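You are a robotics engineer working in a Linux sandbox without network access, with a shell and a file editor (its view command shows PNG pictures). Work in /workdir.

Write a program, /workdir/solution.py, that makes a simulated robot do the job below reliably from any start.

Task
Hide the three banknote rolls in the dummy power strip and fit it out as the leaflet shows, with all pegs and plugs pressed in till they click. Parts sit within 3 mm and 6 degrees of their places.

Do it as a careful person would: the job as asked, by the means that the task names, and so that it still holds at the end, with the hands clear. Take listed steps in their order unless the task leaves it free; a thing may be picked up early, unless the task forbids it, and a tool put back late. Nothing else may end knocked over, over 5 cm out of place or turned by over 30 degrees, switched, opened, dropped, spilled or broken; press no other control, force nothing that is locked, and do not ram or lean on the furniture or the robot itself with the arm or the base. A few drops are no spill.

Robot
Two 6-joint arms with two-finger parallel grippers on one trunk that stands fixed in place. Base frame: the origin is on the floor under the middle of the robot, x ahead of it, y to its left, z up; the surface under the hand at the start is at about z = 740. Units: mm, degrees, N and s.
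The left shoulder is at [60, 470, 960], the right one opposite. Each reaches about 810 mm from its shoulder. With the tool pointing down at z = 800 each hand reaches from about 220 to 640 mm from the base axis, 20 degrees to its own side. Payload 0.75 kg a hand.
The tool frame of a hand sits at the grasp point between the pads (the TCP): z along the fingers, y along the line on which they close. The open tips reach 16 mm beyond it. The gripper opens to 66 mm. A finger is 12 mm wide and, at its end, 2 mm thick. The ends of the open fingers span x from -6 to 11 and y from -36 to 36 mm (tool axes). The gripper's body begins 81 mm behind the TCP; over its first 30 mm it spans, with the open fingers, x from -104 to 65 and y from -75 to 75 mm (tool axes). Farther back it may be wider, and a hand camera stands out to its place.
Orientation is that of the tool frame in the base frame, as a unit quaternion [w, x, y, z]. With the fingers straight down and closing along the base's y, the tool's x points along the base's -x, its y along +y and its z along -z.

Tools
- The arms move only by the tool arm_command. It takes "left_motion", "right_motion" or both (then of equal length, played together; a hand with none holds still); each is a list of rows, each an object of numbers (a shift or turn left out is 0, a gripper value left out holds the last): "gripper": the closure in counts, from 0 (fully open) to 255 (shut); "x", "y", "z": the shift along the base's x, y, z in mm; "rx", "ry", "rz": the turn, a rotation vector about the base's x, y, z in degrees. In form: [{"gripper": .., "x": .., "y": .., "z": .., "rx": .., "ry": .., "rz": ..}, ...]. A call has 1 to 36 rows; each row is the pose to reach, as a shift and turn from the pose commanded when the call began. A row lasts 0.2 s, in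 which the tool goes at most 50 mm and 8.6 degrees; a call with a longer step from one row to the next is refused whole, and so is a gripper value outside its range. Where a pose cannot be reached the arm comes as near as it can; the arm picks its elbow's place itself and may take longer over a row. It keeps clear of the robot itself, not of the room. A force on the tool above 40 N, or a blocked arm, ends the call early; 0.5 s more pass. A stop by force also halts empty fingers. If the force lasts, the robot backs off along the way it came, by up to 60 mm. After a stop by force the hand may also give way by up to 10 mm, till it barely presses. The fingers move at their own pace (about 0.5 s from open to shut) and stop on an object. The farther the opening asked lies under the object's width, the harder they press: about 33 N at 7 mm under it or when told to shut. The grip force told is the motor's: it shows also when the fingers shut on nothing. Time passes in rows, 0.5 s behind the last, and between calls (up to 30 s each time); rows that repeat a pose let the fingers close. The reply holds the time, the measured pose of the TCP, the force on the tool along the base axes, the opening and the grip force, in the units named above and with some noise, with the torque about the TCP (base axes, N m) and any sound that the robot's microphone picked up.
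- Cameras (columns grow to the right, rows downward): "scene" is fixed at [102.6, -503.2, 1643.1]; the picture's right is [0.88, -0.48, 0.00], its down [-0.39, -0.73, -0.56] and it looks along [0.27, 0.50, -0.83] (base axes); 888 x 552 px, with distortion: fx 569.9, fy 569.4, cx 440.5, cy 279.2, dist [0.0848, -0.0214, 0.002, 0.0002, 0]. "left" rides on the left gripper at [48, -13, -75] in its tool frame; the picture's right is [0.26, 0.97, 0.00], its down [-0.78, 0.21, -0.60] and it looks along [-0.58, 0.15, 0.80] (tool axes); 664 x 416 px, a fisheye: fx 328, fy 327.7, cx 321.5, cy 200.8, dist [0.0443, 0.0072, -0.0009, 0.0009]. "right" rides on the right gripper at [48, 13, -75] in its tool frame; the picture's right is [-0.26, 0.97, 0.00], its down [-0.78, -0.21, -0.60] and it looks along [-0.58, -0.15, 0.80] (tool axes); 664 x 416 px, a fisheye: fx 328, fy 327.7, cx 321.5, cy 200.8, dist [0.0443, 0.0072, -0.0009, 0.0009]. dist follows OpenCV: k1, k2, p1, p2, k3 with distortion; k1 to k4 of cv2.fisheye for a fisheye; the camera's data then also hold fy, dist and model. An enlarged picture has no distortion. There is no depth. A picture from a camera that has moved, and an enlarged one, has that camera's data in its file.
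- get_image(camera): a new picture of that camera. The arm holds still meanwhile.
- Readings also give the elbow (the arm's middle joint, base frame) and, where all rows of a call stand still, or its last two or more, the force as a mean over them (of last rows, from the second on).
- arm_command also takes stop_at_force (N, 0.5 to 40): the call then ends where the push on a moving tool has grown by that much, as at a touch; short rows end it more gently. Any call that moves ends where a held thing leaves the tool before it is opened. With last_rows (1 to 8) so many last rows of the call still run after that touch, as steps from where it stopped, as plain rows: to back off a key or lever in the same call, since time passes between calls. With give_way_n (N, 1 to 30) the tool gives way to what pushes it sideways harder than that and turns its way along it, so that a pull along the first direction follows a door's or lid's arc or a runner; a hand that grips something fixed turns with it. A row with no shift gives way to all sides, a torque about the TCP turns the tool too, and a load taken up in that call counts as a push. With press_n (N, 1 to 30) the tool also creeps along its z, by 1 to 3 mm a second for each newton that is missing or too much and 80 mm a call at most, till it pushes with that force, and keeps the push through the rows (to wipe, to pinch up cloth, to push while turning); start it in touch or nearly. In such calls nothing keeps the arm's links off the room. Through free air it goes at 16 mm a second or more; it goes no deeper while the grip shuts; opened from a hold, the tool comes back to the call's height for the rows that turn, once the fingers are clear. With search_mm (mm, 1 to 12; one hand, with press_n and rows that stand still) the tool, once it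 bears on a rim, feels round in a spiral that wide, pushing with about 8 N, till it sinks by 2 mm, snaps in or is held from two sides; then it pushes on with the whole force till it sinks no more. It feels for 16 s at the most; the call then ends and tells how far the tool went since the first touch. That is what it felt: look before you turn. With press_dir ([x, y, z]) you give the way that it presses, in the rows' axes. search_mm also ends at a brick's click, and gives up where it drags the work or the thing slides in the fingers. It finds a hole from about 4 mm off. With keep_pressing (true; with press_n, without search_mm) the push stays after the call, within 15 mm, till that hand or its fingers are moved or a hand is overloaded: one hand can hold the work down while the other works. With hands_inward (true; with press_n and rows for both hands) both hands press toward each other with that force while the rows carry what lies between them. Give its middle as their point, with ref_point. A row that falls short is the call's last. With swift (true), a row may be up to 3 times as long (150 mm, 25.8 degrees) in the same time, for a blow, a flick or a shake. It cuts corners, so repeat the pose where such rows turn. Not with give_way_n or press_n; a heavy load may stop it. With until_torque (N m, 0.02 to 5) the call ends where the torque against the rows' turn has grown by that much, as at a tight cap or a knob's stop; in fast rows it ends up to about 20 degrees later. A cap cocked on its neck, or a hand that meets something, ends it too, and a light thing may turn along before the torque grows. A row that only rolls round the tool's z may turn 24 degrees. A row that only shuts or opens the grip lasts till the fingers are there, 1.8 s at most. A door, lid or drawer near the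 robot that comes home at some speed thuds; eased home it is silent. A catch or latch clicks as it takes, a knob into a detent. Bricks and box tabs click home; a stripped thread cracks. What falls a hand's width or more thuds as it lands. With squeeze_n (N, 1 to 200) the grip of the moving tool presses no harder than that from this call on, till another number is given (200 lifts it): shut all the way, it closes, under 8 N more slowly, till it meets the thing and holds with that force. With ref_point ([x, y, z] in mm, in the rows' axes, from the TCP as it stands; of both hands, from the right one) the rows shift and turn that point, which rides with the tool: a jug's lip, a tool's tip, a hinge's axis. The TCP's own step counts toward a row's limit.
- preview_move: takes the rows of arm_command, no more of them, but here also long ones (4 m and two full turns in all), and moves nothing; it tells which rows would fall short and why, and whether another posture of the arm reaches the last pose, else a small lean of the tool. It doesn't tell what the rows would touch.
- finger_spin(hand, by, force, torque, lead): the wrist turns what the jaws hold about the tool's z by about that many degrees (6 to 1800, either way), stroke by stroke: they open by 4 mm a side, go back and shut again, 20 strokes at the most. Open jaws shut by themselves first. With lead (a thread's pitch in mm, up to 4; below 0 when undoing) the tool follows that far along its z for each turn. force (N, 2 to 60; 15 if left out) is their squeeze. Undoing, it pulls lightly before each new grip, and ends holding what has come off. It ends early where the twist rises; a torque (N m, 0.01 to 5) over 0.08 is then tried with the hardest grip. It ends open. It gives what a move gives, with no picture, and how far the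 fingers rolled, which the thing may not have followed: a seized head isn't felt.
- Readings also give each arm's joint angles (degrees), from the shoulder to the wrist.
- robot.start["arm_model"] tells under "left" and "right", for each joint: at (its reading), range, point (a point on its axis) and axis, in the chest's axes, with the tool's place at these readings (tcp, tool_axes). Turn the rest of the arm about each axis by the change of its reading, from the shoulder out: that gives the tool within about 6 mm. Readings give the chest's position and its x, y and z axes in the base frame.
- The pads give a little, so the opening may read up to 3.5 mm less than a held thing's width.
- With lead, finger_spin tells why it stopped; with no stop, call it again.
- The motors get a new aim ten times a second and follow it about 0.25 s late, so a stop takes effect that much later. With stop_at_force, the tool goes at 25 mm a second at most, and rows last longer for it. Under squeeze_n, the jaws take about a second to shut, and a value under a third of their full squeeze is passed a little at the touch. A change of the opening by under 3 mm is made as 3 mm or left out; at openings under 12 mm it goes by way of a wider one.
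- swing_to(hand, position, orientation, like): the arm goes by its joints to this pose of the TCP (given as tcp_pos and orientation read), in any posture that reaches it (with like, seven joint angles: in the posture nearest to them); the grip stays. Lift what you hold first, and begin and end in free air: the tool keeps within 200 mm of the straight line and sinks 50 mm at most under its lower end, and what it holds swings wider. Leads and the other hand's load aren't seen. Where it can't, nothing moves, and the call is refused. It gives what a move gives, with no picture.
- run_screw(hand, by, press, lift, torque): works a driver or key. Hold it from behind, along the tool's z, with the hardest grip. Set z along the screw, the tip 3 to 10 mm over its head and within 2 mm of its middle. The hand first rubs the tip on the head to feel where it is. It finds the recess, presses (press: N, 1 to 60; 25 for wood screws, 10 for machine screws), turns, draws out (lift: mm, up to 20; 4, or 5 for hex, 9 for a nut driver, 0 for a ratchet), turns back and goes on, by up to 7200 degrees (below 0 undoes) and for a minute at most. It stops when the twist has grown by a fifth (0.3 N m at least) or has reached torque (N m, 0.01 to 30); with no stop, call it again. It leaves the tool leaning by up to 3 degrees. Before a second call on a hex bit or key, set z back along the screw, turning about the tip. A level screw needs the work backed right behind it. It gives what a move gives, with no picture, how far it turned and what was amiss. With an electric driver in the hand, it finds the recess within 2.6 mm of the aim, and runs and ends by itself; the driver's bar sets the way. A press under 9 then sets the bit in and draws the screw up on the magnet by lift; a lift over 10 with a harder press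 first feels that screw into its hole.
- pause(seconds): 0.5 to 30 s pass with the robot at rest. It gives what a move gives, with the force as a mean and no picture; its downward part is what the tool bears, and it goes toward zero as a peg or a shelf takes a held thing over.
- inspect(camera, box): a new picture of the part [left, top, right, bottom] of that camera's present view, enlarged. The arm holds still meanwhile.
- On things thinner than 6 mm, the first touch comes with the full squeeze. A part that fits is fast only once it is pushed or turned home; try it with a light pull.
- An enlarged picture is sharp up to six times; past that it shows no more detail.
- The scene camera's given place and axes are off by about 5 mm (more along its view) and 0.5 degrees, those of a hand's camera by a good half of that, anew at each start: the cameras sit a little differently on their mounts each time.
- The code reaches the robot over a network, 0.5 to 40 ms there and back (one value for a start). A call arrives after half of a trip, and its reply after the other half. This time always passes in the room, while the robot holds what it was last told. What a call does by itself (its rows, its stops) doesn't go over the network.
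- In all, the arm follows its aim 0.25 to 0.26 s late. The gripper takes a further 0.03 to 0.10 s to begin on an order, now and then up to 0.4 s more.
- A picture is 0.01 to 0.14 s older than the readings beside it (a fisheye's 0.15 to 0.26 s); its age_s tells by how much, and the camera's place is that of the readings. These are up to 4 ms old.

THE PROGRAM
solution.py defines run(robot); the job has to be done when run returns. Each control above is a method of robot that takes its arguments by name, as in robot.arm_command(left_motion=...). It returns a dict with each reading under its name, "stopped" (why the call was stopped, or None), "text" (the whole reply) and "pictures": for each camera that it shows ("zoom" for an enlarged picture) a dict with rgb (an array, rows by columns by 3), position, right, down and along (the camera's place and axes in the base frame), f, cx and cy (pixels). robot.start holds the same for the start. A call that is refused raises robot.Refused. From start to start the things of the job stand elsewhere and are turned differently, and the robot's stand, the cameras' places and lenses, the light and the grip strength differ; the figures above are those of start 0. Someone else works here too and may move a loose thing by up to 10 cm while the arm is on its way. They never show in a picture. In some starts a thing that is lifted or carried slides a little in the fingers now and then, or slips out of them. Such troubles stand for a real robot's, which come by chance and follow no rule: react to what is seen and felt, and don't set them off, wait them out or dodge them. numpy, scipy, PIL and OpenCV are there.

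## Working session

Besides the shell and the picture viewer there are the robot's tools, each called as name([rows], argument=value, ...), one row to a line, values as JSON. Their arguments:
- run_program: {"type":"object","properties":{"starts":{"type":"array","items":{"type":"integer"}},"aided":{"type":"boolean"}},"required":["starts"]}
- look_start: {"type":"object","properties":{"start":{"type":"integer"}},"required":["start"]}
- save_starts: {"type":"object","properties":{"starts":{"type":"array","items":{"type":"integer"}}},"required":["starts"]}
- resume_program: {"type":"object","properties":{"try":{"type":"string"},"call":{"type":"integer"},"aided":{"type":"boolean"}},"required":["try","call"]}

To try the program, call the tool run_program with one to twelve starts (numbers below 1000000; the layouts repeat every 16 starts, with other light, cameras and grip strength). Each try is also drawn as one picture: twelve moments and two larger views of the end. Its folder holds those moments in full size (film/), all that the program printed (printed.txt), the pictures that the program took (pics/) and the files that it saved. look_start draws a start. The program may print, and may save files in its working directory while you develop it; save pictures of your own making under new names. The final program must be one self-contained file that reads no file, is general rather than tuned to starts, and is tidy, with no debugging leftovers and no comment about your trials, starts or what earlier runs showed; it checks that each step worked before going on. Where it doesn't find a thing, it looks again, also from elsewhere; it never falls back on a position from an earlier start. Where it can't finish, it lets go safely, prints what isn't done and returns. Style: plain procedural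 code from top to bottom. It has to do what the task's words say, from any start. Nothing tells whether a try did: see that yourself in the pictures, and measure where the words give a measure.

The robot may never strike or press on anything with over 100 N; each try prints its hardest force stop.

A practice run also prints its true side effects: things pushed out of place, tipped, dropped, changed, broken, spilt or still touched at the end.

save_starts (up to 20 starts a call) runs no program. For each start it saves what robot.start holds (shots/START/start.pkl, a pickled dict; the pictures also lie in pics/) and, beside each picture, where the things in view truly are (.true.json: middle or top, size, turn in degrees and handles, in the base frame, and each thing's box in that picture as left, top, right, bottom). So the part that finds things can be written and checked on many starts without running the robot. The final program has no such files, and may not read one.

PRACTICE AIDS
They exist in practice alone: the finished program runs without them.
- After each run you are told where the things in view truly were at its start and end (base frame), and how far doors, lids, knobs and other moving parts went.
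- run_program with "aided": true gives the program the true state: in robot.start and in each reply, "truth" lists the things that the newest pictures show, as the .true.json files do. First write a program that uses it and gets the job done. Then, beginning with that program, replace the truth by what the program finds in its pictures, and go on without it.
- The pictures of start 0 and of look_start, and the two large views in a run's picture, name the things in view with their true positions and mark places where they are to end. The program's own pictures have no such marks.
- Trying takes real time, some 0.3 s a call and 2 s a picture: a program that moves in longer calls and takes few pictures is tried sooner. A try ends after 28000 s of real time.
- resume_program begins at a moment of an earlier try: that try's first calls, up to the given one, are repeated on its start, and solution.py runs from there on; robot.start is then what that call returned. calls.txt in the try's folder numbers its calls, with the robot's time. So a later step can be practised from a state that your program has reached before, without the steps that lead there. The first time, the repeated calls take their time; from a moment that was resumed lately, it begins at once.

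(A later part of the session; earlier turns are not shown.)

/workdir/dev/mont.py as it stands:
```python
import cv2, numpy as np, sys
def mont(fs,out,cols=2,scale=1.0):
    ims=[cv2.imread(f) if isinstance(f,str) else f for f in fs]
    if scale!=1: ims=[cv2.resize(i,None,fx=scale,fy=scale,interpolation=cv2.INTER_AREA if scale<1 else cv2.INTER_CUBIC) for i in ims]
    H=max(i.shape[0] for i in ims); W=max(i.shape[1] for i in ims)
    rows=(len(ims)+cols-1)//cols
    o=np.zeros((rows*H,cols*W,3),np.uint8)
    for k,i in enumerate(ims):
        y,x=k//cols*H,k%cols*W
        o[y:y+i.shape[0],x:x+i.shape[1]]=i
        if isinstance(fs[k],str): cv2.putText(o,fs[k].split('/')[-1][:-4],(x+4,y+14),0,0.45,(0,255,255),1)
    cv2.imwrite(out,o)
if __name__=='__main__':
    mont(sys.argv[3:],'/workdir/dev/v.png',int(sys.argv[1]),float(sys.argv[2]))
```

run_program(starts=[112,113,114,115,116,117,120,121,124,125,126,127])

```text
start 112: the program ran to its end; ended at 1902 s after 1081 calls; force stops 0; side effects: none; picture: runs/040_start112/film.png
truly, at the start (base frame, mm): blue banknote roll middle [518.0, 245.0, 759.0], turned 0.0 degrees; blue banknote roll middle [458.0, 245.0, 759.0], turned 0.0 degrees; blue banknote roll middle [398.0, 245.0, 759.0], turned 0.0 degrees; socket deck middle [385.0, 0.0, 756.0], turned -90.0 degrees; switch insert middle [332.0, 285.0, 762.0], turned -100.0 degrees; red socket insert middle [368.0, 360.0, 760.0], turned -90.0 degrees; yellow socket insert middle [577.0, 360.0, 757.0], turned 19.0 degrees; green socket insert middle [264.0, 324.0, 760.0], turned -80.0 degrees; blue socket insert middle [254.0, 258.0, 760.0], turned -16.0 degrees; face frame middle [293.0, 0.0, 754.0], turned -90.0 degrees; locking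 peg middle [397.0, -194.0, 757.0], turned 100.0 degrees; locking peg middle [373.0, -303.0, 757.0], turned -20.0 degrees; phone charger middle [538.0, -296.0, 761.0], turned -141.0 degrees; mains adaptor middle [251.0, -323.0, 764.0], turned 87.0 degrees; night light middle [508.0, -240.0, 779.0], turned -90.0 degrees; mosquito repeller middle [449.0, -316.0, 768.0], turned -116.0 degrees
truly, at the end (base frame, mm): socket deck middle [479.0, -1.0, 782.0], turned -90.0 degrees; switch insert middle [479.0, 107.0, 797.0], turned -90.0 degrees; red socket insert middle [479.0, 53.0, 795.0], turned 90.0 degrees; yellow socket insert middle [479.0, 0.0, 795.0], turned -91.0 degrees; blue socket insert middle [479.0, -108.0, 795.0], turned 90.0 degrees; face frame middle [479.0, -1.0, 796.0], turned -90.0 degrees; locking peg middle [479.0, 147.0, 791.0], turned 70.0 degrees; phone charger middle [479.0, 53.0, 818.0], turned 90.0 degrees; mains adaptor middle [479.0, 0.0, 822.0], turned 89.0 degrees; night light middle [478.0, -55.0, 819.0], turned -91.0 degrees; mosquito repeller middle [479.0, -109.0, 813.0], turned -90.0 degrees; usb lamp middle [479.0, 53.0, 866.0], turned 90.0 degrees
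The rolls are hidden and the power strip is fitted out.

start 113: the program ran to its end; ended at 2300 s after 1233 calls; force stops 0; side effects: none; picture: runs/040_start113/film.png
truly, at the start (base frame, mm): blue banknote roll middle [568.0, 295.0, 759.0], turned 0.0 degrees; blue banknote roll middle [508.0, 295.0, 759.0], turned 0.0 degrees; blue banknote roll middle [448.0, 295.0, 759.0], turned 0.0 degrees; socket deck middle [435.0, 50.0, 756.0], turned -90.0 degrees; switch insert middle [379.0, 258.0, 762.0], turned -140.0 degrees; red socket insert middle [430.0, 447.0, 760.0], turned 122.0 degrees; yellow socket insert middle [526.0, 404.0, 760.0], turned 122.0 degrees; green socket insert middle [324.0, 381.0, 760.0], turned -32.0 degrees; blue socket insert middle [395.0, 375.0, 760.0], turned 81.0 degrees; face frame middle [343.0, 50.0, 754.0], turned -90.0 degrees; locking peg middle [345.0, -233.0, 757.0], turned 116.0 degrees; locking peg middle [412.0, -331.0, 757.0], turned -136.0 degrees; phone charger middle [664.0, -281.0, 753.0], turned -97.0 degrees; mains adaptor middle [506.0, -205.0, 764.0], turned -35.0 degrees; night light middle [589.0, -151.0, 768.0], turned -11.0 degrees; mosquito repeller middle [491.0, -341.0, 768.0], turned -82.0 degrees
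truly, at the end (base frame, mm): socket deck middle [528.0, 50.0, 782.0], turned -90.0 degrees; switch insert middle [528.0, 158.0, 797.0], turned -90.0 degrees; red socket insert middle [528.0, 104.0, 795.0], turned -90.0 degrees; yellow socket insert middle [528.0, 50.0, 795.0], turned -90.0 degrees; green socket insert middle [528.0, -4.0, 795.0], turned 90.0 degrees; blue socket insert middle [528.0, -58.0, 795.0], turned 90.0 degrees; face frame middle [528.0, 50.0, 796.0], turned -90.0 degrees; locking peg middle [528.0, 198.0, 791.0], turned 118.0 degrees; locking peg middle [528.0, -98.0, 792.0], turned -102.0 degrees; phone charger middle [527.0, 105.0, 819.0], turned 90.0 degrees; mains adaptor middle [528.0, 51.0, 822.0], turned 90.0 degrees; night light middle [528.0, -4.0, 819.0], turned 90.0 degrees; mosquito repeller middle [528.0, -58.0, 813.0], turned -90.0 degrees; usb lamp middle [528.0, 105.0, 867.0], turned -90.0 degrees
The rolls are hidden and the power strip is fitted out.

start 114: the program ran to its end; ended at 2217 s after 1252 calls; force stops 32, the hardest at 49 N; side effects: none; picture: runs/040_start114/film.png
truly, at the start (base frame, mm): blue banknote roll middle [518.0, 345.0, 759.0], turned 0.0 degrees; blue banknote roll middle [458.0, 345.0, 759.0], turned 0.0 degrees; blue banknote roll middle [398.0, 345.0, 759.0], turned 0.0 degrees; socket deck middle [385.0, 100.0, 756.0], turned -90.0 degrees; switch insert middle [287.0, 316.0, 762.0], turned -23.0 degrees; red socket insert middle [356.0, 505.0, 760.0], turned -85.0 degrees; yellow socket insert middle [547.0, 433.0, 760.0], turned 1.0 degrees; green socket insert middle [299.0, 423.0, 760.0], turned 151.0 degrees; blue socket insert middle [483.0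, 496.0, 760.0], turned 155.0 degrees; face frame middle [293.0, 100.0, 754.0], turned -90.0 degrees; locking peg middle [320.0, -100.0, 757.0], turned -136.0 degrees; locking peg middle [276.0, -208.0, 757.0], turned -75.0 degrees; phone charger middle [492.0, -264.0, 761.0], turned 36.0 degrees; mains adaptor middle [357.0, -204.0, 764.0], turned 177.0 degrees; night light middle [463.0, -154.0, 768.0], turned -125.0 degrees; mosquito repeller middle [367.0, -312.0, 768.0], turned -87.0 degrees
truly, at the end (base frame, mm): socket deck middle [479.0, 99.0, 782.0], turned -90.0 degrees; switch insert middle [479.0, 206.0, 797.0], turned -90.0 degrees; red socket insert middle [478.0, 153.0, 795.0], turned -90.0 degrees; yellow socket insert middle [479.0, 99.0, 795.0], turned -90.0 degrees; green socket insert middle [479.0, 45.0, 795.0], turned -91.0 degrees; blue socket insert middle [478.0, -10.0, 795.0], turned -90.0 degrees; face frame middle [479.0, 99.0, 796.0], turned -90.0 degrees; locking peg middle [479.0, -49.0, 792.0], turned -95.0 degrees; locking peg middle [479.0, 247.0, 791.0], turned 82.0 degrees; phone charger middle [478.0, 152.0, 819.0], turned 90.0 degrees; mains adaptor middle [479.0, 99.0, 822.0], turned 90.0 degrees; night light middle [479.0, 44.0, 819.0], turned -91.0 degrees; mosquito repeller middle [478.0, -10.0, 813.0], turned -90.0 degrees; usb lamp middle [478.0, 153.0, 866.0], turned -90.0 degrees; dummy power strip middle [479.0, 99.0, 763.0], turned -90.0 degrees; brown parts board middle [404.0, 100.0, 761.0], turned -90.0 degrees
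id in the fingers
left peg: stopped in row 6 (right hand): the force on the tool passed its limit at 40 N (the readings are from after the stop); the commanded pose is now the measured one
left peg: stopped in row 6 (right hand): the force on the tool passed its limit at 40 N (the readings are from after the stop); the commanded pose is now the measured one
left peg: stopped in row 6 (right hand): the force on the tool passed its limit at 41 N (the readings are from after the stop); the commanded pose is now the measured one
left peg: stopped in row 6 (right hand): the force on the tool passed its limit at 40 N (the readings are from after the stop); the commanded pose is now the measured one
left peg: stopped in row 6 (right hand): the force on the tool passed its limit at 41 N (the readings are from after the stop); the commanded pose is now the measured one
left peg: stopped in row 6 (right hand): the force on the tool passed its limit at 40 N (the readings are from after the stop); the commanded pose is now the measured one
left peg: stopped in row 6 (right hand): the force on the tool passed its limit at 40 N (the readings are from after the stop); the commanded pose is now the measured one
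left peg: stopped in row 5 (right hand): the force on the tool passed its limit at 40 N (the readings are from after the stop); the commanded pose is now the measured one
left peg: stopped in row 8 (right hand): the force on the tool passed its limit at 43 N (the readings are from after the stop); the commanded pose is now the measured one
left peg: stopped in row 5 (right hand): the force on the tool passed its limit at 40 N (the readings are from after the stop); the commanded pose is now the measured one
left peg: stopped in row 5 (right hand): the force on the tool passed its limit at 40 N (the readings are from after the stop); the commanded pose is now the measured one
left peg: stopped in row 5 (right hand): the force on the tool passed its limit at 40 N (the readings are from after the stop); the commanded pose is now the measured one
left peg: stopped in row 6 (right hand): the force on the tool passed its limit at 40 N (the readings are from after the stop); the commanded pose is now the measured one
left peg: stopped in row 8 (right hand): the force on the tool passed its limit at 47 N (the readings are from after the stop); the commanded pose is now the measured one
charger: it slid in the fingers
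The rolls are hidden and the power strip is fitted out.

start 115: the program ran to its end; ended at 1912 s after 1082 calls; force stops 0; side effects: none; picture: runs/040_start115/film.png
truly, at the start (base frame, mm): blue banknote roll middle [618.0, 245.0, 759.0], turned 0.0 degrees; blue banknote roll middle [558.0, 245.0, 759.0], turned 0.0 degrees; blue banknote roll middle [498.0, 245.0, 759.0], turned 0.0 degrees; socket deck middle [485.0, 0.0, 756.0], turned -90.0 degrees; switch insert middle [442.0, 240.0, 762.0], turned 44.0 degrees; red socket insert middle [464.0, 329.0, 760.0], turned 75.0 degrees; yellow socket insert middle [674.0, 339.0, 758.0], turned -169.0 degrees; green socket insert middle [355.0, 341.0, 760.0], turned 156.0 degrees; blue socket insert middle [543.0, 360.0, 760.0], turned -90.0 degrees; face frame middle [393.0, 0.0, 754.0], turned -90.0 degrees; locking peg middle [335.0, -306.0, 757.0], turned 110.0 degrees; locking peg middle [644.0, -393.0, 757.0], turned 62.0 degrees; phone charger middle [635.0, -291.0, 761.0], turned 63.0 degrees; mains adaptor middle [476.0, -370.0, 764.0], turned 140.0 degrees; night light middle [575.0, -199.0, 768.0], turned 64.0 degrees; mosquito repeller middle [548.0, -340.0, 768.0], turned -93.0 degrees
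truly, at the end (base frame, mm): socket deck middle [578.0, 0.0, 782.0], turned -90.0 degrees; switch insert middle [579.0, 108.0, 797.0], turned -90.0 degrees; red socket insert middle [579.0, 55.0, 795.0], turned -90.0 degrees; yellow socket insert middle [578.0, 0.0, 795.0], turned 90.0 degrees; green socket insert middle [578.0, -54.0, 795.0], turned -91.0 degrees; blue socket insert middle [578.0, -108.0, 795.0], turned -90.0 degrees; face frame middle [578.0, 0.0, 796.0], turned -90.0 degrees; locking peg middle [578.0, -148.0, 791.0], turned -120.0 degrees; locking peg middle [579.0, 148.0, 791.0], turned 119.0 degrees; phone charger middle [579.0, 54.0, 818.0], turned 90.0 degrees; mains adaptor middle [578.0, 0.0, 821.0], turned 90.0 degrees; night light middle [578.0, -54.0, 819.0], turned -91.0 degrees; mosquito repeller middle [578.0, -109.0, 813.0], turned -90.0 degrees; usb lamp middle [579.0, 54.0, 866.0], turned 89.0 degrees
The rolls are hidden and the power strip is fitted out.

start 116: the program ran to its end; ended at 1910 s after 1098 calls; force stops 0; side effects: none; picture: runs/040_start116/film.png
truly, at the start (base frame, mm): blue banknote roll middle [618.0, 245.0, 759.0], turned 0.0 degrees; blue banknote roll middle [558.0, 245.0, 759.0], turned 0.0 degrees; blue banknote roll middle [498.0, 245.0, 759.0], turned 0.0 degrees; socket deck middle [485.0, 0.0, 756.0], turned -90.0 degrees; switch insert middle [429.0, 235.0, 762.0], turned 151.0 degrees; red socket insert middle [475.0, 404.0, 760.0], turned 69.0 degrees; yellow socket insert middle [658.0, 322.0, 760.0], turned 64.0 degrees; green socket insert middle [389.0, 402.0, 760.0], turned 170.0 degrees; blue socket insert middle [556.0, 411.0, 760.0], turned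 11.0 degrees; face frame middle [393.0, 0.0, 754.0], turned -90.0 degrees; locking peg middle [505.0, -264.0, 757.0], turned 64.0 degrees; locking peg middle [386.0, -199.0, 757.0], turned 23.0 degrees; phone charger middle [692.0, -333.0, 756.0], turned -45.0 degrees; mains adaptor middle [488.0, -406.0, 764.0], turned -6.0 degrees; night light middle [711.0, -250.0, 761.0], turned -24.0 degrees; mosquito repeller middle [485.0, -349.0, 768.0], turned -6.0 degrees
truly, at the end (base frame, mm): socket deck middle [578.0, 0.0, 782.0], turned -90.0 degrees; switch insert middle [578.0, 108.0, 797.0], turned -90.0 degrees; red socket insert middle [578.0, 54.0, 795.0], turned -90.0 degrees; yellow socket insert middle [578.0, 0.0, 795.0], turned 90.0 degrees; green socket insert middle [578.0, -54.0, 795.0], turned 90.0 degrees; blue socket insert middle [579.0, -108.0, 795.0], turned -90.0 degrees; face frame middle [578.0, 0.0, 796.0], turned -90.0 degrees; locking peg middle [578.0, 148.0, 791.0], turned 117.0 degrees; locking peg middle [578.0, -148.0, 791.0], turned -102.0 degrees; phone charger middle [578.0, 54.0, 818.0], turned 90.0 degrees; mains adaptor middle [578.0, 0.0, 821.0], turned 90.0 degrees; night light middle [578.0, -54.0, 819.0], turned 90.0 degrees; mosquito repeller middle [579.0, -108.0, 813.0], turned -90.0 degrees; usb lamp middle [578.0, 54.0, 866.0], turned 90.0 degrees
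yellow socket: it slid in the fingers
adaptor: it slid in the fingers
The rolls are hidden and the power strip is fitted out.

start 117: the program ran to its end; ended at 1815 s after 1008 calls; force stops 0; side effects: none; picture: runs/040_start117/film.png
truly, at the start (base frame, mm): blue banknote roll middle [568.0, 295.0, 759.0], turned 0.0 degrees; blue banknote roll middle [508.0, 295.0, 759.0], turned 0.0 degrees; blue banknote roll middle [448.0, 295.0, 759.0], turned 0.0 degrees; socket deck middle [435.0, 50.0, 756.0], turned -90.0 degrees; switch insert middle [388.0, 339.0, 762.0], turned -8.0 degrees; red socket insert middle [416.0, 432.0, 760.0], turned -13.0 degrees; yellow socket insert middle [755.0, 368.0, 752.0], turned 168.0 degrees; green socket insert middle [309.0, 438.0, 760.0], turned -72.0 degrees; blue socket insert middle [579.0, 438.0, 760.0], turned 51.0 degrees; face frame middle [345.0, 30.0, 754.0], turned -90.0 degrees; locking peg middle [413.0, -325.0, 757.0], turned 75.0 degrees; locking peg middle [406.0, -248.0, 757.0], turned 83.0 degrees; phone charger middle [522.0, -280.0, 761.0], turned 170.0 degrees; mains adaptor middle [610.0, -323.0, 764.0], turned -112.0 degrees; night light middle [596.0, -199.0, 769.0], turned -38.0 degrees; mosquito repeller middle [304.0, -262.0, 768.0], turned -170.0 degrees
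truly, at the end (base frame, mm): socket deck middle [527.0, 49.0, 782.0], turned -90.0 degrees; switch insert middle [527.0, 158.0, 797.0], turned -90.0 degrees; red socket insert middle [527.0, 103.0, 795.0], turned 90.0 degrees; yellow socket insert middle [528.0, 49.0, 795.0], turned 90.0 degrees; green socket insert middle [528.0, -5.0, 795.0], turned 89.0 degrees; blue socket insert middle [528.0, -59.0, 795.0], turned 90.0 degrees; face frame middle [527.0, 49.0, 796.0], turned -90.0 degrees; locking peg middle [528.0, -99.0, 792.0], turned -129.0 degrees; locking peg middle [528.0, 197.0, 791.0], turned 118.0 degrees; phone charger middle [527.0, 104.0, 818.0], turned 90.0 degrees; mains adaptor middle [528.0, 48.0, 822.0], turned 90.0 degrees; night light middle [528.0, -5.0, 819.0], turned -91.0 degrees; mosquito repeller middle [528.0, -59.0, 812.0], turned -90.0 degrees; usb lamp middle [527.0, 103.0, 866.0], turned -90.0 degrees
The rolls are hidden and the power strip is fitted out.

start 120: the program ran to its end; ended at 1824 s after 1008 calls; force stops 0; side effects: none; picture: runs/040_start120/film.png
truly, at the start (base frame, mm): blue banknote roll middle [568.0, 295.0, 759.0], turned 0.0 degrees; blue banknote roll middle [508.0, 295.0, 759.0], turned 0.0 degrees; blue banknote roll middle [448.0, 295.0, 759.0], turned 0.0 degrees; socket deck middle [435.0, 50.0, 756.0], turned -90.0 degrees; switch insert middle [332.0, 439.0, 762.0], turned -112.0 degrees; red socket insert middle [412.0, 376.0, 760.0], turned 113.0 degrees; yellow socket insert middle [679.0, 359.0, 752.0], turned -27.0 degrees; green socket insert middle [402.0, 454.0, 760.0], turned 60.0 degrees; blue socket insert middle [542.0, 446.0, 760.0], turned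 154.0 degrees; face frame middle [345.0, 80.0, 754.0], turned -93.0 degrees; locking peg middle [367.0, -119.0, 757.0], turned 161.0 degrees; locking peg middle [317.0, -275.0, 757.0], turned 101.0 degrees; phone charger middle [570.0, -312.0, 761.0], turned -86.0 degrees; mains adaptor middle [433.0, -347.0, 764.0], turned -43.0 degrees; night light middle [529.0, -209.0, 768.0], turned 119.0 degrees; mosquito repeller middle [427.0, -163.0, 768.0], turned -40.0 degrees
truly, at the end (base frame, mm): socket deck middle [528.0, 50.0, 782.0], turned -90.0 degrees; switch insert middle [528.0, 158.0, 797.0], turned -90.0 degrees; red socket insert middle [528.0, 104.0, 795.0], turned -90.0 degrees; yellow socket insert middle [529.0, 50.0, 795.0], turned -90.0 degrees; green socket insert middle [529.0, -4.0, 795.0], turned 91.0 degrees; blue socket insert middle [528.0, -59.0, 795.0], turned 90.0 degrees; face frame middle [528.0, 50.0, 796.0], turned -90.0 degrees; locking peg middle [529.0, -98.0, 790.0], turned 153.0 degrees; locking peg middle [528.0, 198.0, 791.0], turned 85.0 degrees; phone charger middle [528.0, 104.0, 819.0], turned 90.0 degrees; mains adaptor middle [529.0, 50.0, 822.0], turned 90.0 degrees; night light middle [529.0, -4.0, 818.0], turned -89.0 degrees; mosquito repeller middle [528.0, -59.0, 813.0], turned -90.0 degrees; usb lamp middle [528.0, 104.0, 866.0], turned -91.0 degrees
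The rolls are hidden and the power strip is fitted out.

start 121: the program ran to its end; ended at 2113 s after 1224 calls; force stops 0; side effects: none; picture: runs/040_start121/film.png
truly, at the start (base frame, mm): blue banknote roll middle [618.0, 345.0, 759.0], turned 0.0 degrees; blue banknote roll middle [558.0, 345.0, 759.0], turned 0.0 degrees; blue banknote roll middle [498.0, 345.0, 759.0], turned 0.0 degrees; socket deck middle [485.0, 100.0, 756.0], turned -90.0 degrees; switch insert middle [394.0, 374.0, 762.0], turned 6.0 degrees; red socket insert middle [538.0, 480.0, 760.0], turned 60.0 degrees; yellow socket insert middle [762.0, 402.0, 752.0], turned -134.0 degrees; green socket insert middle [384.0, 474.0, 760.0], turned 3.0 degrees; blue socket insert middle [416.0, 308.0, 760.0], turned 88.0 degrees; face frame middle [393.0, 100.0, 754.0], turned -90.0 degrees; locking peg middle [452.0, -300.0, 757.0], turned 160.0 degrees; locking peg middle [518.0, -251.0, 757.0], turned 81.0 degrees; phone charger middle [689.0, -214.0, 753.0], turned -10.0 degrees; mains adaptor middle [632.0, -280.0, 764.0], turned 54.0 degrees; night light middle [598.0, -93.0, 769.0], turned -175.0 degrees; mosquito repeller middle [348.0, -263.0, 768.0], turned 175.0 degrees
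truly, at the end (base frame, mm): socket deck middle [579.0, 101.0, 782.0], turned -90.0 degrees; switch insert middle [579.0, 209.0, 797.0], turned 90.0 degrees; red socket insert middle [579.0, 154.0, 795.0], turned -90.0 degrees; yellow socket insert middle [579.0, 101.0, 795.0], turned -90.0 degrees; green socket insert middle [579.0, 47.0, 795.0], turned 89.0 degrees; face frame middle [579.0, 101.0, 796.0], turned -90.0 degrees; locking peg middle [578.0, 248.0, 791.0], turned 101.0 degrees; locking peg middle [578.0, -48.0, 792.0], turned -119.0 degrees; phone charger middle [579.0, 155.0, 819.0], turned -90.0 degrees; mains adaptor middle [579.0, 101.0, 821.0], turned 90.0 degrees; night light middle [579.0, 47.0, 818.0], turned -91.0 degrees; mosquito repeller middle [579.0, -8.0, 813.0], turned -91.0 degrees; usb lamp middle [579.0, 154.0, 866.0], turned -90.0 degrees
red socket: it slid in the fingers
frame: it slid in the fingers
The rolls are hidden and the power strip is fitted out.

start 124: the program ran to its end; ended at 1652 s after 912 calls; force stops 0; side effects: none; picture: runs/040_start124/film.png
truly, at the start (base frame, mm): blue banknote roll middle [518.0, 245.0, 759.0], turned 0.0 degrees; blue banknote roll middle [458.0, 245.0, 759.0], turned 0.0 degrees; blue banknote roll middle [398.0, 245.0, 759.0], turned 0.0 degrees; socket deck middle [385.0, 0.0, 756.0], turned -90.0 degrees; switch insert middle [281.0, 413.0, 762.0], turned -138.0 degrees; red socket insert middle [349.0, 319.0, 760.0], turned -57.0 degrees; yellow socket insert middle [520.0, 332.0, 760.0], turned 82.0 degrees; green socket insert middle [553.0, 405.0, 760.0], turned -80.0 degrees; blue socket insert middle [443.0, 360.0, 760.0], turned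 -90.0 degrees; face frame middle [293.0, 0.0, 754.0], turned -90.0 degrees; locking peg middle [350.0, -356.0, 757.0], turned 124.0 degrees; locking peg middle [381.0, -324.0, 757.0], turned 14.0 degrees; phone charger middle [483.0, -387.0, 761.0], turned 162.0 degrees; mains adaptor middle [417.0, -401.0, 764.0], turned -111.0 degrees; night light middle [605.0, -237.0, 760.0], turned 4.0 degrees; mosquito repeller middle [430.0, -279.0, 768.0], turned 173.0 degrees
truly, at the end (base frame, mm): socket deck middle [478.0, 0.0, 782.0], turned -90.0 degrees; switch insert middle [478.0, 108.0, 797.0], turned 90.0 degrees; red socket insert middle [478.0, 54.0, 795.0], turned 90.0 degrees; yellow socket insert middle [478.0, 0.0, 795.0], turned 90.0 degrees; green socket insert middle [478.0, -54.0, 795.0], turned -90.0 degrees; blue socket insert middle [479.0, -108.0, 795.0], turned -90.0 degrees; face frame middle [478.0, 0.0, 796.0], turned -90.0 degrees; locking peg middle [478.0, 148.0, 791.0], turned 89.0 degrees; locking peg middle [478.0, -148.0, 791.0], turned -71.0 degrees; phone charger middle [478.0, 54.0, 818.0], turned -90.0 degrees; mains adaptor middle [478.0, 0.0, 821.0], turned 90.0 degrees; night light middle [478.0, -53.0, 818.0], turned 90.0 degrees; mosquito repeller middle [479.0, -108.0, 813.0], turned -90.0 degrees; usb lamp middle [478.0, 53.0, 866.0], turned 90.0 degrees
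The rolls are hidden and the power strip is fitted out.

start 125: the program ran to its end; ended at 2041 s after 1142 calls; force stops 0; side effects: none; picture: runs/040_start125/film.png
truly, at the start (base frame, mm): blue banknote roll middle [568.0, 245.0, 759.0], turned 0.0 degrees; blue banknote roll middle [508.0, 245.0, 759.0], turned 0.0 degrees; blue banknote roll middle [448.0, 245.0, 759.0], turned 0.0 degrees; socket deck middle [435.0, 0.0, 756.0], turned -90.0 degrees; switch insert middle [325.0, 240.0, 762.0], turned 172.0 degrees; red socket insert middle [391.0, 340.0, 760.0], turned -93.0 degrees; yellow socket insert middle [626.0, 313.0, 757.0], turned 173.0 degrees; green socket insert middle [304.0, 371.0, 760.0], turned 24.0 degrees; blue socket insert middle [541.0, 394.0, 760.0], turned -131.0 degrees; face frame middle [343.0, 0.0, 754.0], turned -90.0 degrees; locking peg middle [377.0, -313.0, 757.0], turned 57.0 degrees; locking peg middle [271.0, -327.0, 762.0], turned 173.0 degrees; phone charger middle [684.0, -334.0, 753.0], turned 145.0 degrees; mains adaptor middle [498.0, -393.0, 764.0], turned -64.0 degrees; night light middle [525.0, -279.0, 768.0], turned 176.0 degrees; mosquito repeller middle [438.0, -201.0, 768.0], turned -88.0 degrees
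truly, at the end (base frame, mm): socket deck middle [527.0, -1.0, 782.0], turned -90.0 degrees; switch insert middle [528.0, 107.0, 797.0], turned -90.0 degrees; red socket insert middle [527.0, 53.0, 795.0], turned 90.0 degrees; yellow socket insert middle [527.0, -1.0, 795.0], turned 90.0 degrees; green socket insert middle [527.0, -55.0, 795.0], turned 89.0 degrees; blue socket insert middle [526.0, -109.0, 795.0], turned 90.0 degrees; face frame middle [527.0, -1.0, 796.0], turned -90.0 degrees; locking peg middle [526.0, -149.0, 792.0], turned -70.0 degrees; locking peg middle [527.0, 147.0, 791.0], turned -64.0 degrees; phone charger middle [527.0, 54.0, 818.0], turned 90.0 degrees; mains adaptor middle [527.0, -2.0, 821.0], turned 90.0 degrees; night light middle [527.0, -56.0, 818.0], turned -91.0 degrees; mosquito repeller middle [526.0, -109.0, 813.0], turned -90.0 degrees; usb lamp middle [527.0, 54.0, 866.0], turned -90.0 degrees
frame: it is not where it was
The rolls are hidden and the power strip is fitted out.

start 126: the program ran to its end; ended at 2145 s after 1217 calls; force stops 0; side effects: none; picture: runs/040_start126/film.png
truly, at the start (base frame, mm): blue banknote roll middle [618.0, 245.0, 759.0], turned 0.0 degrees; blue banknote roll middle [558.0, 245.0, 759.0], turned 0.0 degrees; blue banknote roll middle [498.0, 245.0, 759.0], turned 0.0 degrees; socket deck middle [485.0, 0.0, 756.0], turned -90.0 degrees; switch insert middle [381.0, 231.0, 762.0], turned 52.0 degrees; red socket insert middle [478.0, 319.0, 760.0], turned 12.0 degrees; yellow socket insert middle [614.0, 349.0, 760.0], turned -160.0 degrees; green socket insert middle [355.0, 333.0, 760.0], turned -149.0 degrees; blue socket insert middle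 [542.0, 406.0, 760.0], turned 108.0 degrees; face frame middle [393.0, 0.0, 754.0], turned -90.0 degrees; locking peg middle [451.0, -198.0, 757.0], turned -167.0 degrees; locking peg middle [338.0, -121.0, 751.0], turned 142.0 degrees; phone charger middle [575.0, -308.0, 761.0], turned 161.0 degrees; mains adaptor middle [638.0, -391.0, 764.0], turned -117.0 degrees; night light middle [701.0, -274.0, 761.0], turned 42.0 degrees; mosquito repeller middle [505.0, -376.0, 768.0], turned -17.0 degrees
truly, at the end (base frame, mm): socket deck middle [578.0, 0.0, 782.0], turned -90.0 degrees; switch insert middle [577.0, 108.0, 797.0], turned -90.0 degrees; red socket insert middle [577.0, 54.0, 795.0], turned 90.0 degrees; yellow socket insert middle [578.0, 0.0, 795.0], turned -90.0 degrees; green socket insert middle [578.0, -54.0, 795.0], turned -91.0 degrees; blue socket insert middle [578.0, -108.0, 795.0], turned 90.0 degrees; face frame middle [577.0, 0.0, 796.0], turned -90.0 degrees; locking peg middle [578.0, -148.0, 791.0], turned -111.0 degrees; locking peg middle [578.0, 148.0, 791.0], turned 112.0 degrees; phone charger middle [577.0, 54.0, 819.0], turned 90.0 degrees; mains adaptor middle [578.0, -1.0, 821.0], turned 90.0 degrees; night light middle [578.0, -55.0, 819.0], turned -91.0 degrees; mosquito repeller middle [578.0, -109.0, 813.0], turned -90.0 degrees; usb lamp middle [577.0, 55.0, 867.0], turned 90.0 degrees
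red socket: it is not where it was
night light: the fingers did not get round it
The rolls are hidden and the power strip is fitted out.

start 127: the program ran to its end; ended at 1780 s after 1026 calls; force stops 0; side effects: none; picture: runs/040_start127/film.png
truly, at the start (base frame, mm): blue banknote roll middle [568.0, 295.0, 759.0], turned 0.0 degrees; blue banknote roll middle [508.0, 295.0, 759.0], turned 0.0 degrees; blue banknote roll middle [448.0, 295.0, 759.0], turned 0.0 degrees; socket deck middle [435.0, 50.0, 756.0], turned -90.0 degrees; switch insert middle [380.0, 277.0, 762.0], turned -173.0 degrees; red socket insert middle [435.0, 386.0, 760.0], turned 79.0 degrees; yellow socket insert middle [752.0, 360.0, 752.0], turned -90.0 degrees; green socket insert middle [326.0, 368.0, 760.0], turned -144.0 degrees; blue socket insert middle [559.0, 418.0, 760.0], turned -58.0 degrees; face frame middle [343.0, 50.0, 754.0], turned -90.0 degrees; locking peg middle [545.0, -332.0, 757.0], turned 123.0 degrees; locking peg middle [392.0, -199.0, 757.0], turned -171.0 degrees; phone charger middle [595.0, -286.0, 761.0], turned 146.0 degrees; mains adaptor middle [466.0, -338.0, 764.0], turned 106.0 degrees; night light middle [521.0, -151.0, 769.0], turned -97.0 degrees; mosquito repeller middle [309.0, -318.0, 768.0], turned -169.0 degrees
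truly, at the end (base frame, mm): socket deck middle [529.0, 50.0, 782.0], turned -90.0 degrees; switch insert middle [529.0, 158.0, 797.0], turned 90.0 degrees; red socket insert middle [529.0, 105.0, 795.0], turned -90.0 degrees; yellow socket insert middle [529.0, 50.0, 795.0], turned -90.0 degrees; green socket insert middle [529.0, -4.0, 795.0], turned -90.0 degrees; blue socket insert middle [529.0, -58.0, 795.0], turned -90.0 degrees; face frame middle [529.0, 50.0, 796.0], turned -90.0 degrees; locking peg middle [529.0, -98.0, 791.0], turned -100.0 degrees; locking peg middle [529.0, 198.0, 791.0], turned 41.0 degrees; phone charger middle [529.0, 105.0, 818.0], turned 90.0 degrees; mains adaptor middle [529.0, 50.0, 822.0], turned 90.0 degrees; night light middle [529.0, -4.0, 818.0], turned -90.0 degrees; mosquito repeller middle [529.0, -58.0, 813.0], turned -90.0 degrees; usb lamp middle [529.0, 105.0, 866.0], turned -90.0 degrees
deck: it is not where it was
The rolls are hidden and the power strip is fitted out.
```

```bash
cd /workdir; cmp solution.py old/final2.py && echo same; ls runs/040_start114; ls runs/040_start114/pics | wc -l; cat runs/040_start114/printed.txt | cut -c1-140 | uniq -c; grep -n -i "stop" runs/040_start114/calls.txt | cut -c1-160 | head -50; head -5 runs/040_start114/calls.txt | cut -c1-200
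```

```text
same
calls.txt
film
film.png
pics
printed.txt
solution.py
578
      1 switch: it slid in the fingers
      2 left peg: stopped in row 6 (right hand): the force on the tool passed its limit at 40 N (the readings are from after the stop); the commande
      1 left peg: stopped in row 6 (right hand): the force on the tool passed its limit at 41 N (the readings are from after the stop); the commande
      1 left peg: stopped in row 6 (right hand): the force on the tool passed its limit at 40 N (the readings are from after the stop); the commande
      1 left peg: stopped in row 6 (right hand): the force on the tool passed its limit at 41 N (the readings are from after the stop); the commande
      2 left peg: stopped in row 6 (right hand): the force on the tool passed its limit at 40 N (the readings are from after the stop); the commande
      1 left peg: stopped in row 5 (right hand): the force on the tool passed its limit at 40 N (the readings are from after the stop); the commande
      1 left peg: stopped in row 8 (right hand): the force on the tool passed its limit at 43 N (the readings are from after the stop); the commande
      3 left peg: stopped in row 5 (right hand): the force on the tool passed its limit at 40 N (the readings are from after the stop); the commande
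      1 left peg: stopped in row 6 (right hand): the force on the tool passed its limit at 40 N (the readings are from after the stop); the commande
      1 left peg: stopped in row 8 (right hand): the force on the tool passed its limit at 47 N (the readings are from after the stop); the commande
      1 charger: it slid in the fingers
      1 The rolls are hidden and the power strip is fitted out.
1 3.1 s arm_command
2 3.1 s get_image
3 7.4 s arm_command
4 7.4 s get_image
5 8.2 s get_image
```

View /workdir/runs/040_start114/film.png

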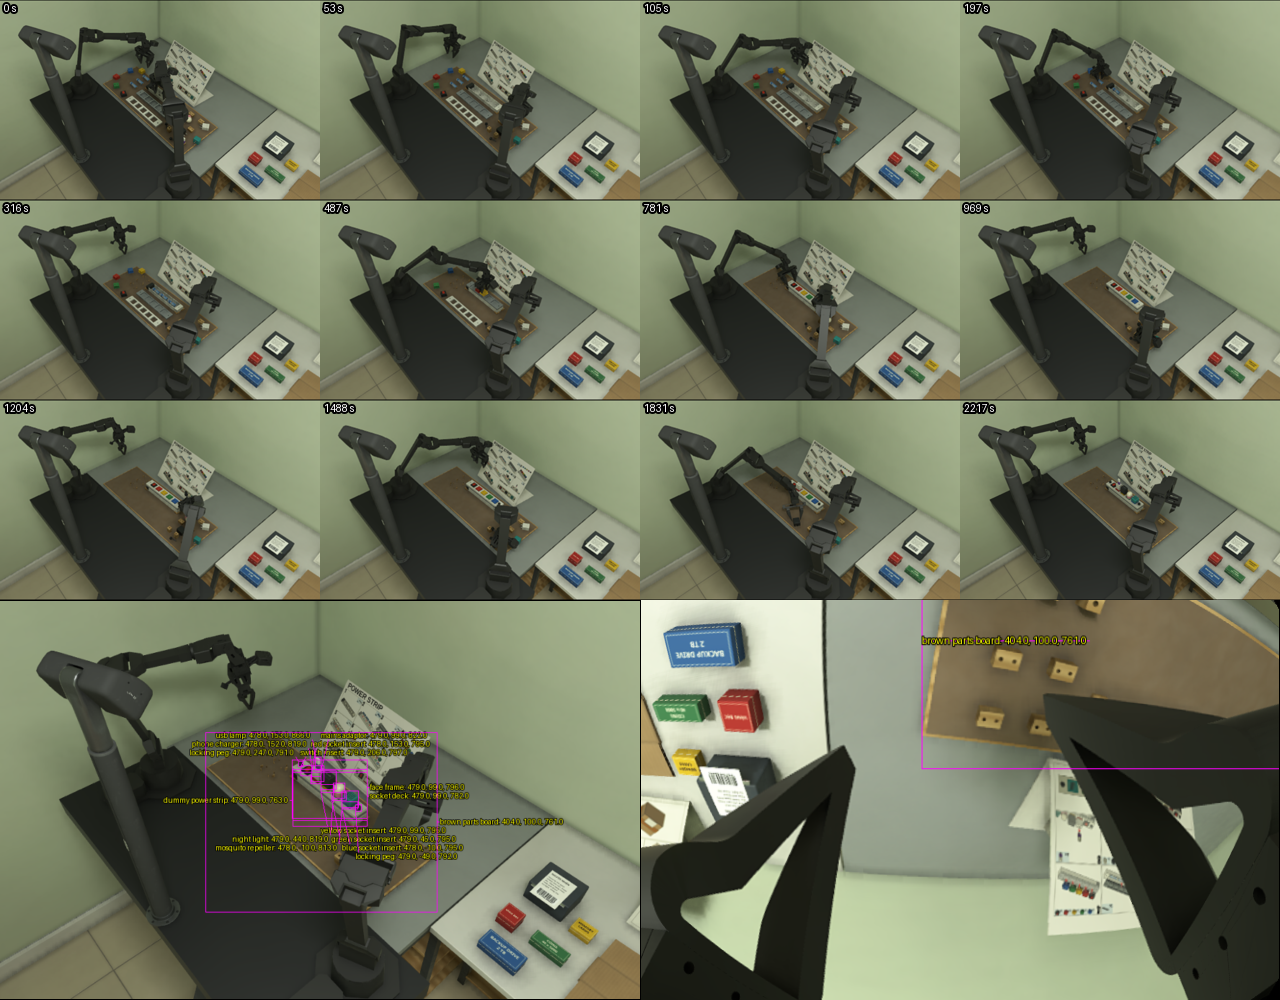

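```bash
cd /workdir; awk '$2>880 && $2<1560' runs/040_start114/calls.txt | awk '{printf "%s:%s:%s ", $1,$2,substr($4,1,3)} END{print ""}' | fold -w 220; ls runs/040_start114/pics | sed -n '255,270p'; cat dev/t14.py; ls runs/040_start114/film
```

```text
512:880.6:arm 513:880.6:get 514:882.6:arm 515:883.9:arm 516:885.2:arm 517:886.4:arm 518:886.4:get 519:887.8:arm 520:889.1:arm 521:890.4:arm 522:892.0:arm 523:893.3:arm 524:895.6:arm 525:901.9:arm 526:901.9:get 527:911.3:
arm 528:911.3:get 529:913.3:arm 530:914.7:arm 531:916.0:arm 532:917.3:arm 533:917.3:get 534:918.3:arm 535:919.8:arm 536:921.2:arm 537:923.5:arm 538:929.7:arm 539:929.7:get 540:939.4:arm 541:939.4:get 542:941.4:arm 543:94
2.8:arm 544:944.1:arm 545:945.0:arm 546:945.0:get 547:946.4:arm 548:947.7:arm 549:949.1:arm 550:950.6:arm 551:952.0:arm 552:954.3:arm 553:959.9:arm 554:959.9:get 555:969.0:arm 556:969.1:get 557:971.1:arm 558:972.4:arm 55
9:973.7:arm 560:974.8:arm 561:974.8:get 562:976.2:arm 563:977.5:arm 564:978.9:arm 565:980.4:arm 566:981.7:arm 567:984.0:arm 568:989.9:arm 569:989.9:get 570:999.1:arm 571:999.1:get 572:1001.1:arm 573:1002.4:arm 574:1003.8
:arm 575:1004.8:arm 576:1004.8:get 577:1006.2:arm 578:1007.5:arm 579:1008.8:arm 580:1010.4:arm 581:1011.7:arm 582:1014.1:arm 583:1018.7:arm 584:1018.7:get 585:1029.1:arm 586:1029.1:get 587:1031.2:arm 588:1032.5:arm 589:1
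033.8:arm 590:1034.8:arm 591:1034.8:get 592:1036.3:arm 593:1037.6:arm 594:1038.9:arm 595:1040.5:arm 596:1041.8:arm 597:1043.9:arm 598:1049.1:arm 599:1049.1:get 600:1059.3:arm 601:1059.3:get 602:1061.3:arm 603:1062.4:arm 
604:1062.4:get 605:1063.8:arm 606:1065.1:arm 607:1066.1:arm 608:1068.0:arm 609:1069.3:arm 610:1071.5:arm 611:1077.3:arm 612:1077.3:get 613:1083.2:arm 614:1083.2:get 615:1085.1:arm 616:1086.4:arm 617:1087.8:arm 618:1089.1
:arm 619:1089.1:get 620:1090.5:arm 621:1092.5:arm 622:1093.8:arm 623:1095.3:arm 624:1097.6:arm 625:1097.6:get 626:1104.8:arm 627:1104.8:get 628:1106.8:arm 629:1108.2:arm 630:1109.5:arm 631:1110.8:arm 632:1110.8:get 633:1
112.2:arm 634:1112.2:get 635:1113.7:arm 636:1115.0:arm 637:1116.3:arm 638:1118.0:arm 639:1119.6:arm 640:1121.9:arm 641:1126.3:arm 642:1130.4:arm 643:1130.4:get 644:1138.0:arm 645:1143.4:arm 646:1143.4:get 647:1145.2:arm 
648:1146.5:arm 649:1147.8:arm 650:1149.2:arm 651:1149.2:get 652:1150.6:arm 653:1151.9:arm 654:1153.8:arm 655:1155.2:arm 656:1156.5:arm 657:1158.0:arm 658:1160.3:arm 659:1160.3:get 660:1170.5:arm 661:1171.6:arm 662:1171.6
:get 663:1173.7:arm 664:1175.0:arm 665:1176.3:arm 666:1176.4:get 667:1177.8:arm 668:1177.8:get 669:1179.3:arm 670:1180.6:arm 671:1181.9:arm 672:1183.2:arm 673:1184.5:arm 674:1185.9:arm 675:1187.2:arm 676:1188.5:arm 677:1
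189.8:arm 678:1191.2:arm 679:1192.5:arm 680:1193.8:arm 681:1193.8:get 682:1195.6:arm 683:1197.3:arm 684:1199.1:arm 685:1200.8:arm 686:1202.5:arm 687:1204.2:arm 688:1205.9:arm 689:1207.4:arm 690:1209.1:arm 691:1210.8:arm 
692:1212.3:arm 693:1214.7:arm 694:1214.7:get 695:1220.0:arm 696:1223.5:arm 697:1223.5:get 698:1227.4:arm 699:1233.2:arm 700:1233.2:get 701:1239.3:arm 702:1242.5:arm 703:1242.5:get 704:1245.8:arm 705:1249.0:arm 706:1249.0
:get 707:1255.3:arm 708:1255.3:get 709:1258.0:arm 710:1258.0:get 711:1263.8:arm 712:1263.8:get 713:1269.6:arm 714:1269.6:get 715:1275.3:arm 716:1275.3:get 717:1281.1:arm 718:1281.1:get 719:1284.8:arm 720:1284.8:get 721:1
288.3:arm 722:1288.4:get 723:1292.8:arm 724:1292.8:get 725:1296.3:arm 726:1298.9:arm 727:1298.9:get 728:1302.5:arm 729:1302.5:get 730:1304.5:arm 731:1304.5:get 732:1312.6:arm 733:1312.7:get 734:1320.9:arm 735:1320.9:get 
736:1323.0:arm 737:1324.3:arm 738:1325.6:arm 739:1326.2:arm 740:1326.2:get 741:1327.7:arm 742:1329.0:arm 743:1330.3:arm 744:1331.8:arm 745:1333.1:arm 746:1335.2:arm 747:1342.2:arm 748:1342.2:get 749:1352.3:arm 750:1352.3
:get 751:1354.4:arm 752:1355.8:arm 753:1356.7:arm 754:1356.7:get 755:1358.2:arm 756:1359.5:arm 757:1360.8:arm 758:1362.2:arm 759:1363.6:arm 760:1365.7:arm 761:1370.1:arm 762:1370.1:get 763:1378.5:arm 764:1378.5:get 765:1
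380.5:arm 766:1381.9:arm 767:1382.9:arm 768:1382.9:get 769:1384.4:arm 770:1385.7:arm 771:1387.0:arm 772:1388.5:arm 773:1389.8:arm 774:1392.0:arm 775:1399.0:arm 776:1399.0:get 777:1409.3:arm 778:1409.3:get 779:1411.4:arm 
780:1412.3:arm 781:1412.3:get 782:1413.8:arm 783:1415.1:arm 784:1416.0:arm 785:1417.6:arm 786:1418.9:arm 787:1421.0:arm 788:1427.3:arm 789:1427.3:get 790:1436.6:arm 791:1436.6:get 792:1438.7:arm 793:1439.7:arm 794:1439.7
:get 795:1441.1:arm 796:1442.5:arm 797:1443.5:arm 798:1445.4:arm 799:1446.7:arm 800:1448.8:arm 801:1456.7:arm 802:1458.2:arm 803:1458.2:get 804:1470.0:arm 805:1471.7:arm 806:1471.7:get 807:1474.0:arm 808:1475.3:arm 809:1
476.6:arm 810:1477.9:arm 811:1477.9:get 812:1479.3:arm 813:1480.7:arm 814:1482.0:arm 815:1484.5:arm 816:1485.8:arm 817:1487.2:arm 818:1488.5:arm 819:1489.8:arm 820:1491.3:arm 821:1494.7:arm 822:1494.7:get 823:1501.1:arm 
824:1505.2:arm 825:1505.3:get 826:1507.3:arm 827:1508.6:arm 828:1509.9:arm 829:1510.0:get 830:1511.4:arm 831:1512.7:arm 832:1514.0:arm 833:1514.0:get 834:1515.4:arm 835:1516.8:arm 836:1518.1:arm 837:1519.8:arm 838:1521.3
:arm 839:1523.7:arm 840:1530.1:arm 841:1530.1:get 842:1537.3:arm 843:1541.6:arm 844:1541.7:get 845:1543.5:arm 846:1544.8:arm 847:1546.2:arm 848:1547.5:arm 849:1547.5:get 850:1549.5:arm 851:1550.9:arm 852:1552.2:arm 853:1
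553.7:arm 854:1556.0:arm 855:1556.1:get 
252_left.json
252_left.png
257_left.json
257_left.png
263_left.json
263_left.png
265_left.json
265_left.png
270_left.json
270_left.png
272_left.json
272_left.png
288_left.json
288_left.png
290_left.json
290_left.png
import sys,glob,cv2,os
from mont import mont
run,a,b=sys.argv[1],int(sys.argv[2]),int(sys.argv[3])
fs=sorted((int(os.path.basename(f).split('_')[0]),f) for f in glob.glob(f'/workdir/runs/{run}/pics/*.png'))
ims=[]
for k,f in fs:
    if a<=k<=b:
        im=cv2.resize(cv2.imread(f)[40:380,110:530],(210,170),interpolation=cv2.INTER_AREA)
        cv2.putText(im,os.path.basename(f)[:-4],(3,14),0,.5,(0,255,255),1); ims.append(im)
print(len(ims)); mont(ims,'v.png',8,1)
00_0s.png
01_53s.png
02_105s.png
03_197s.png
04_316s.png
05_487s.png
06_781s.png
07_969s.png
08_1204s.png
09_1488s.png
10_1831s.png
11_2217s.png
```

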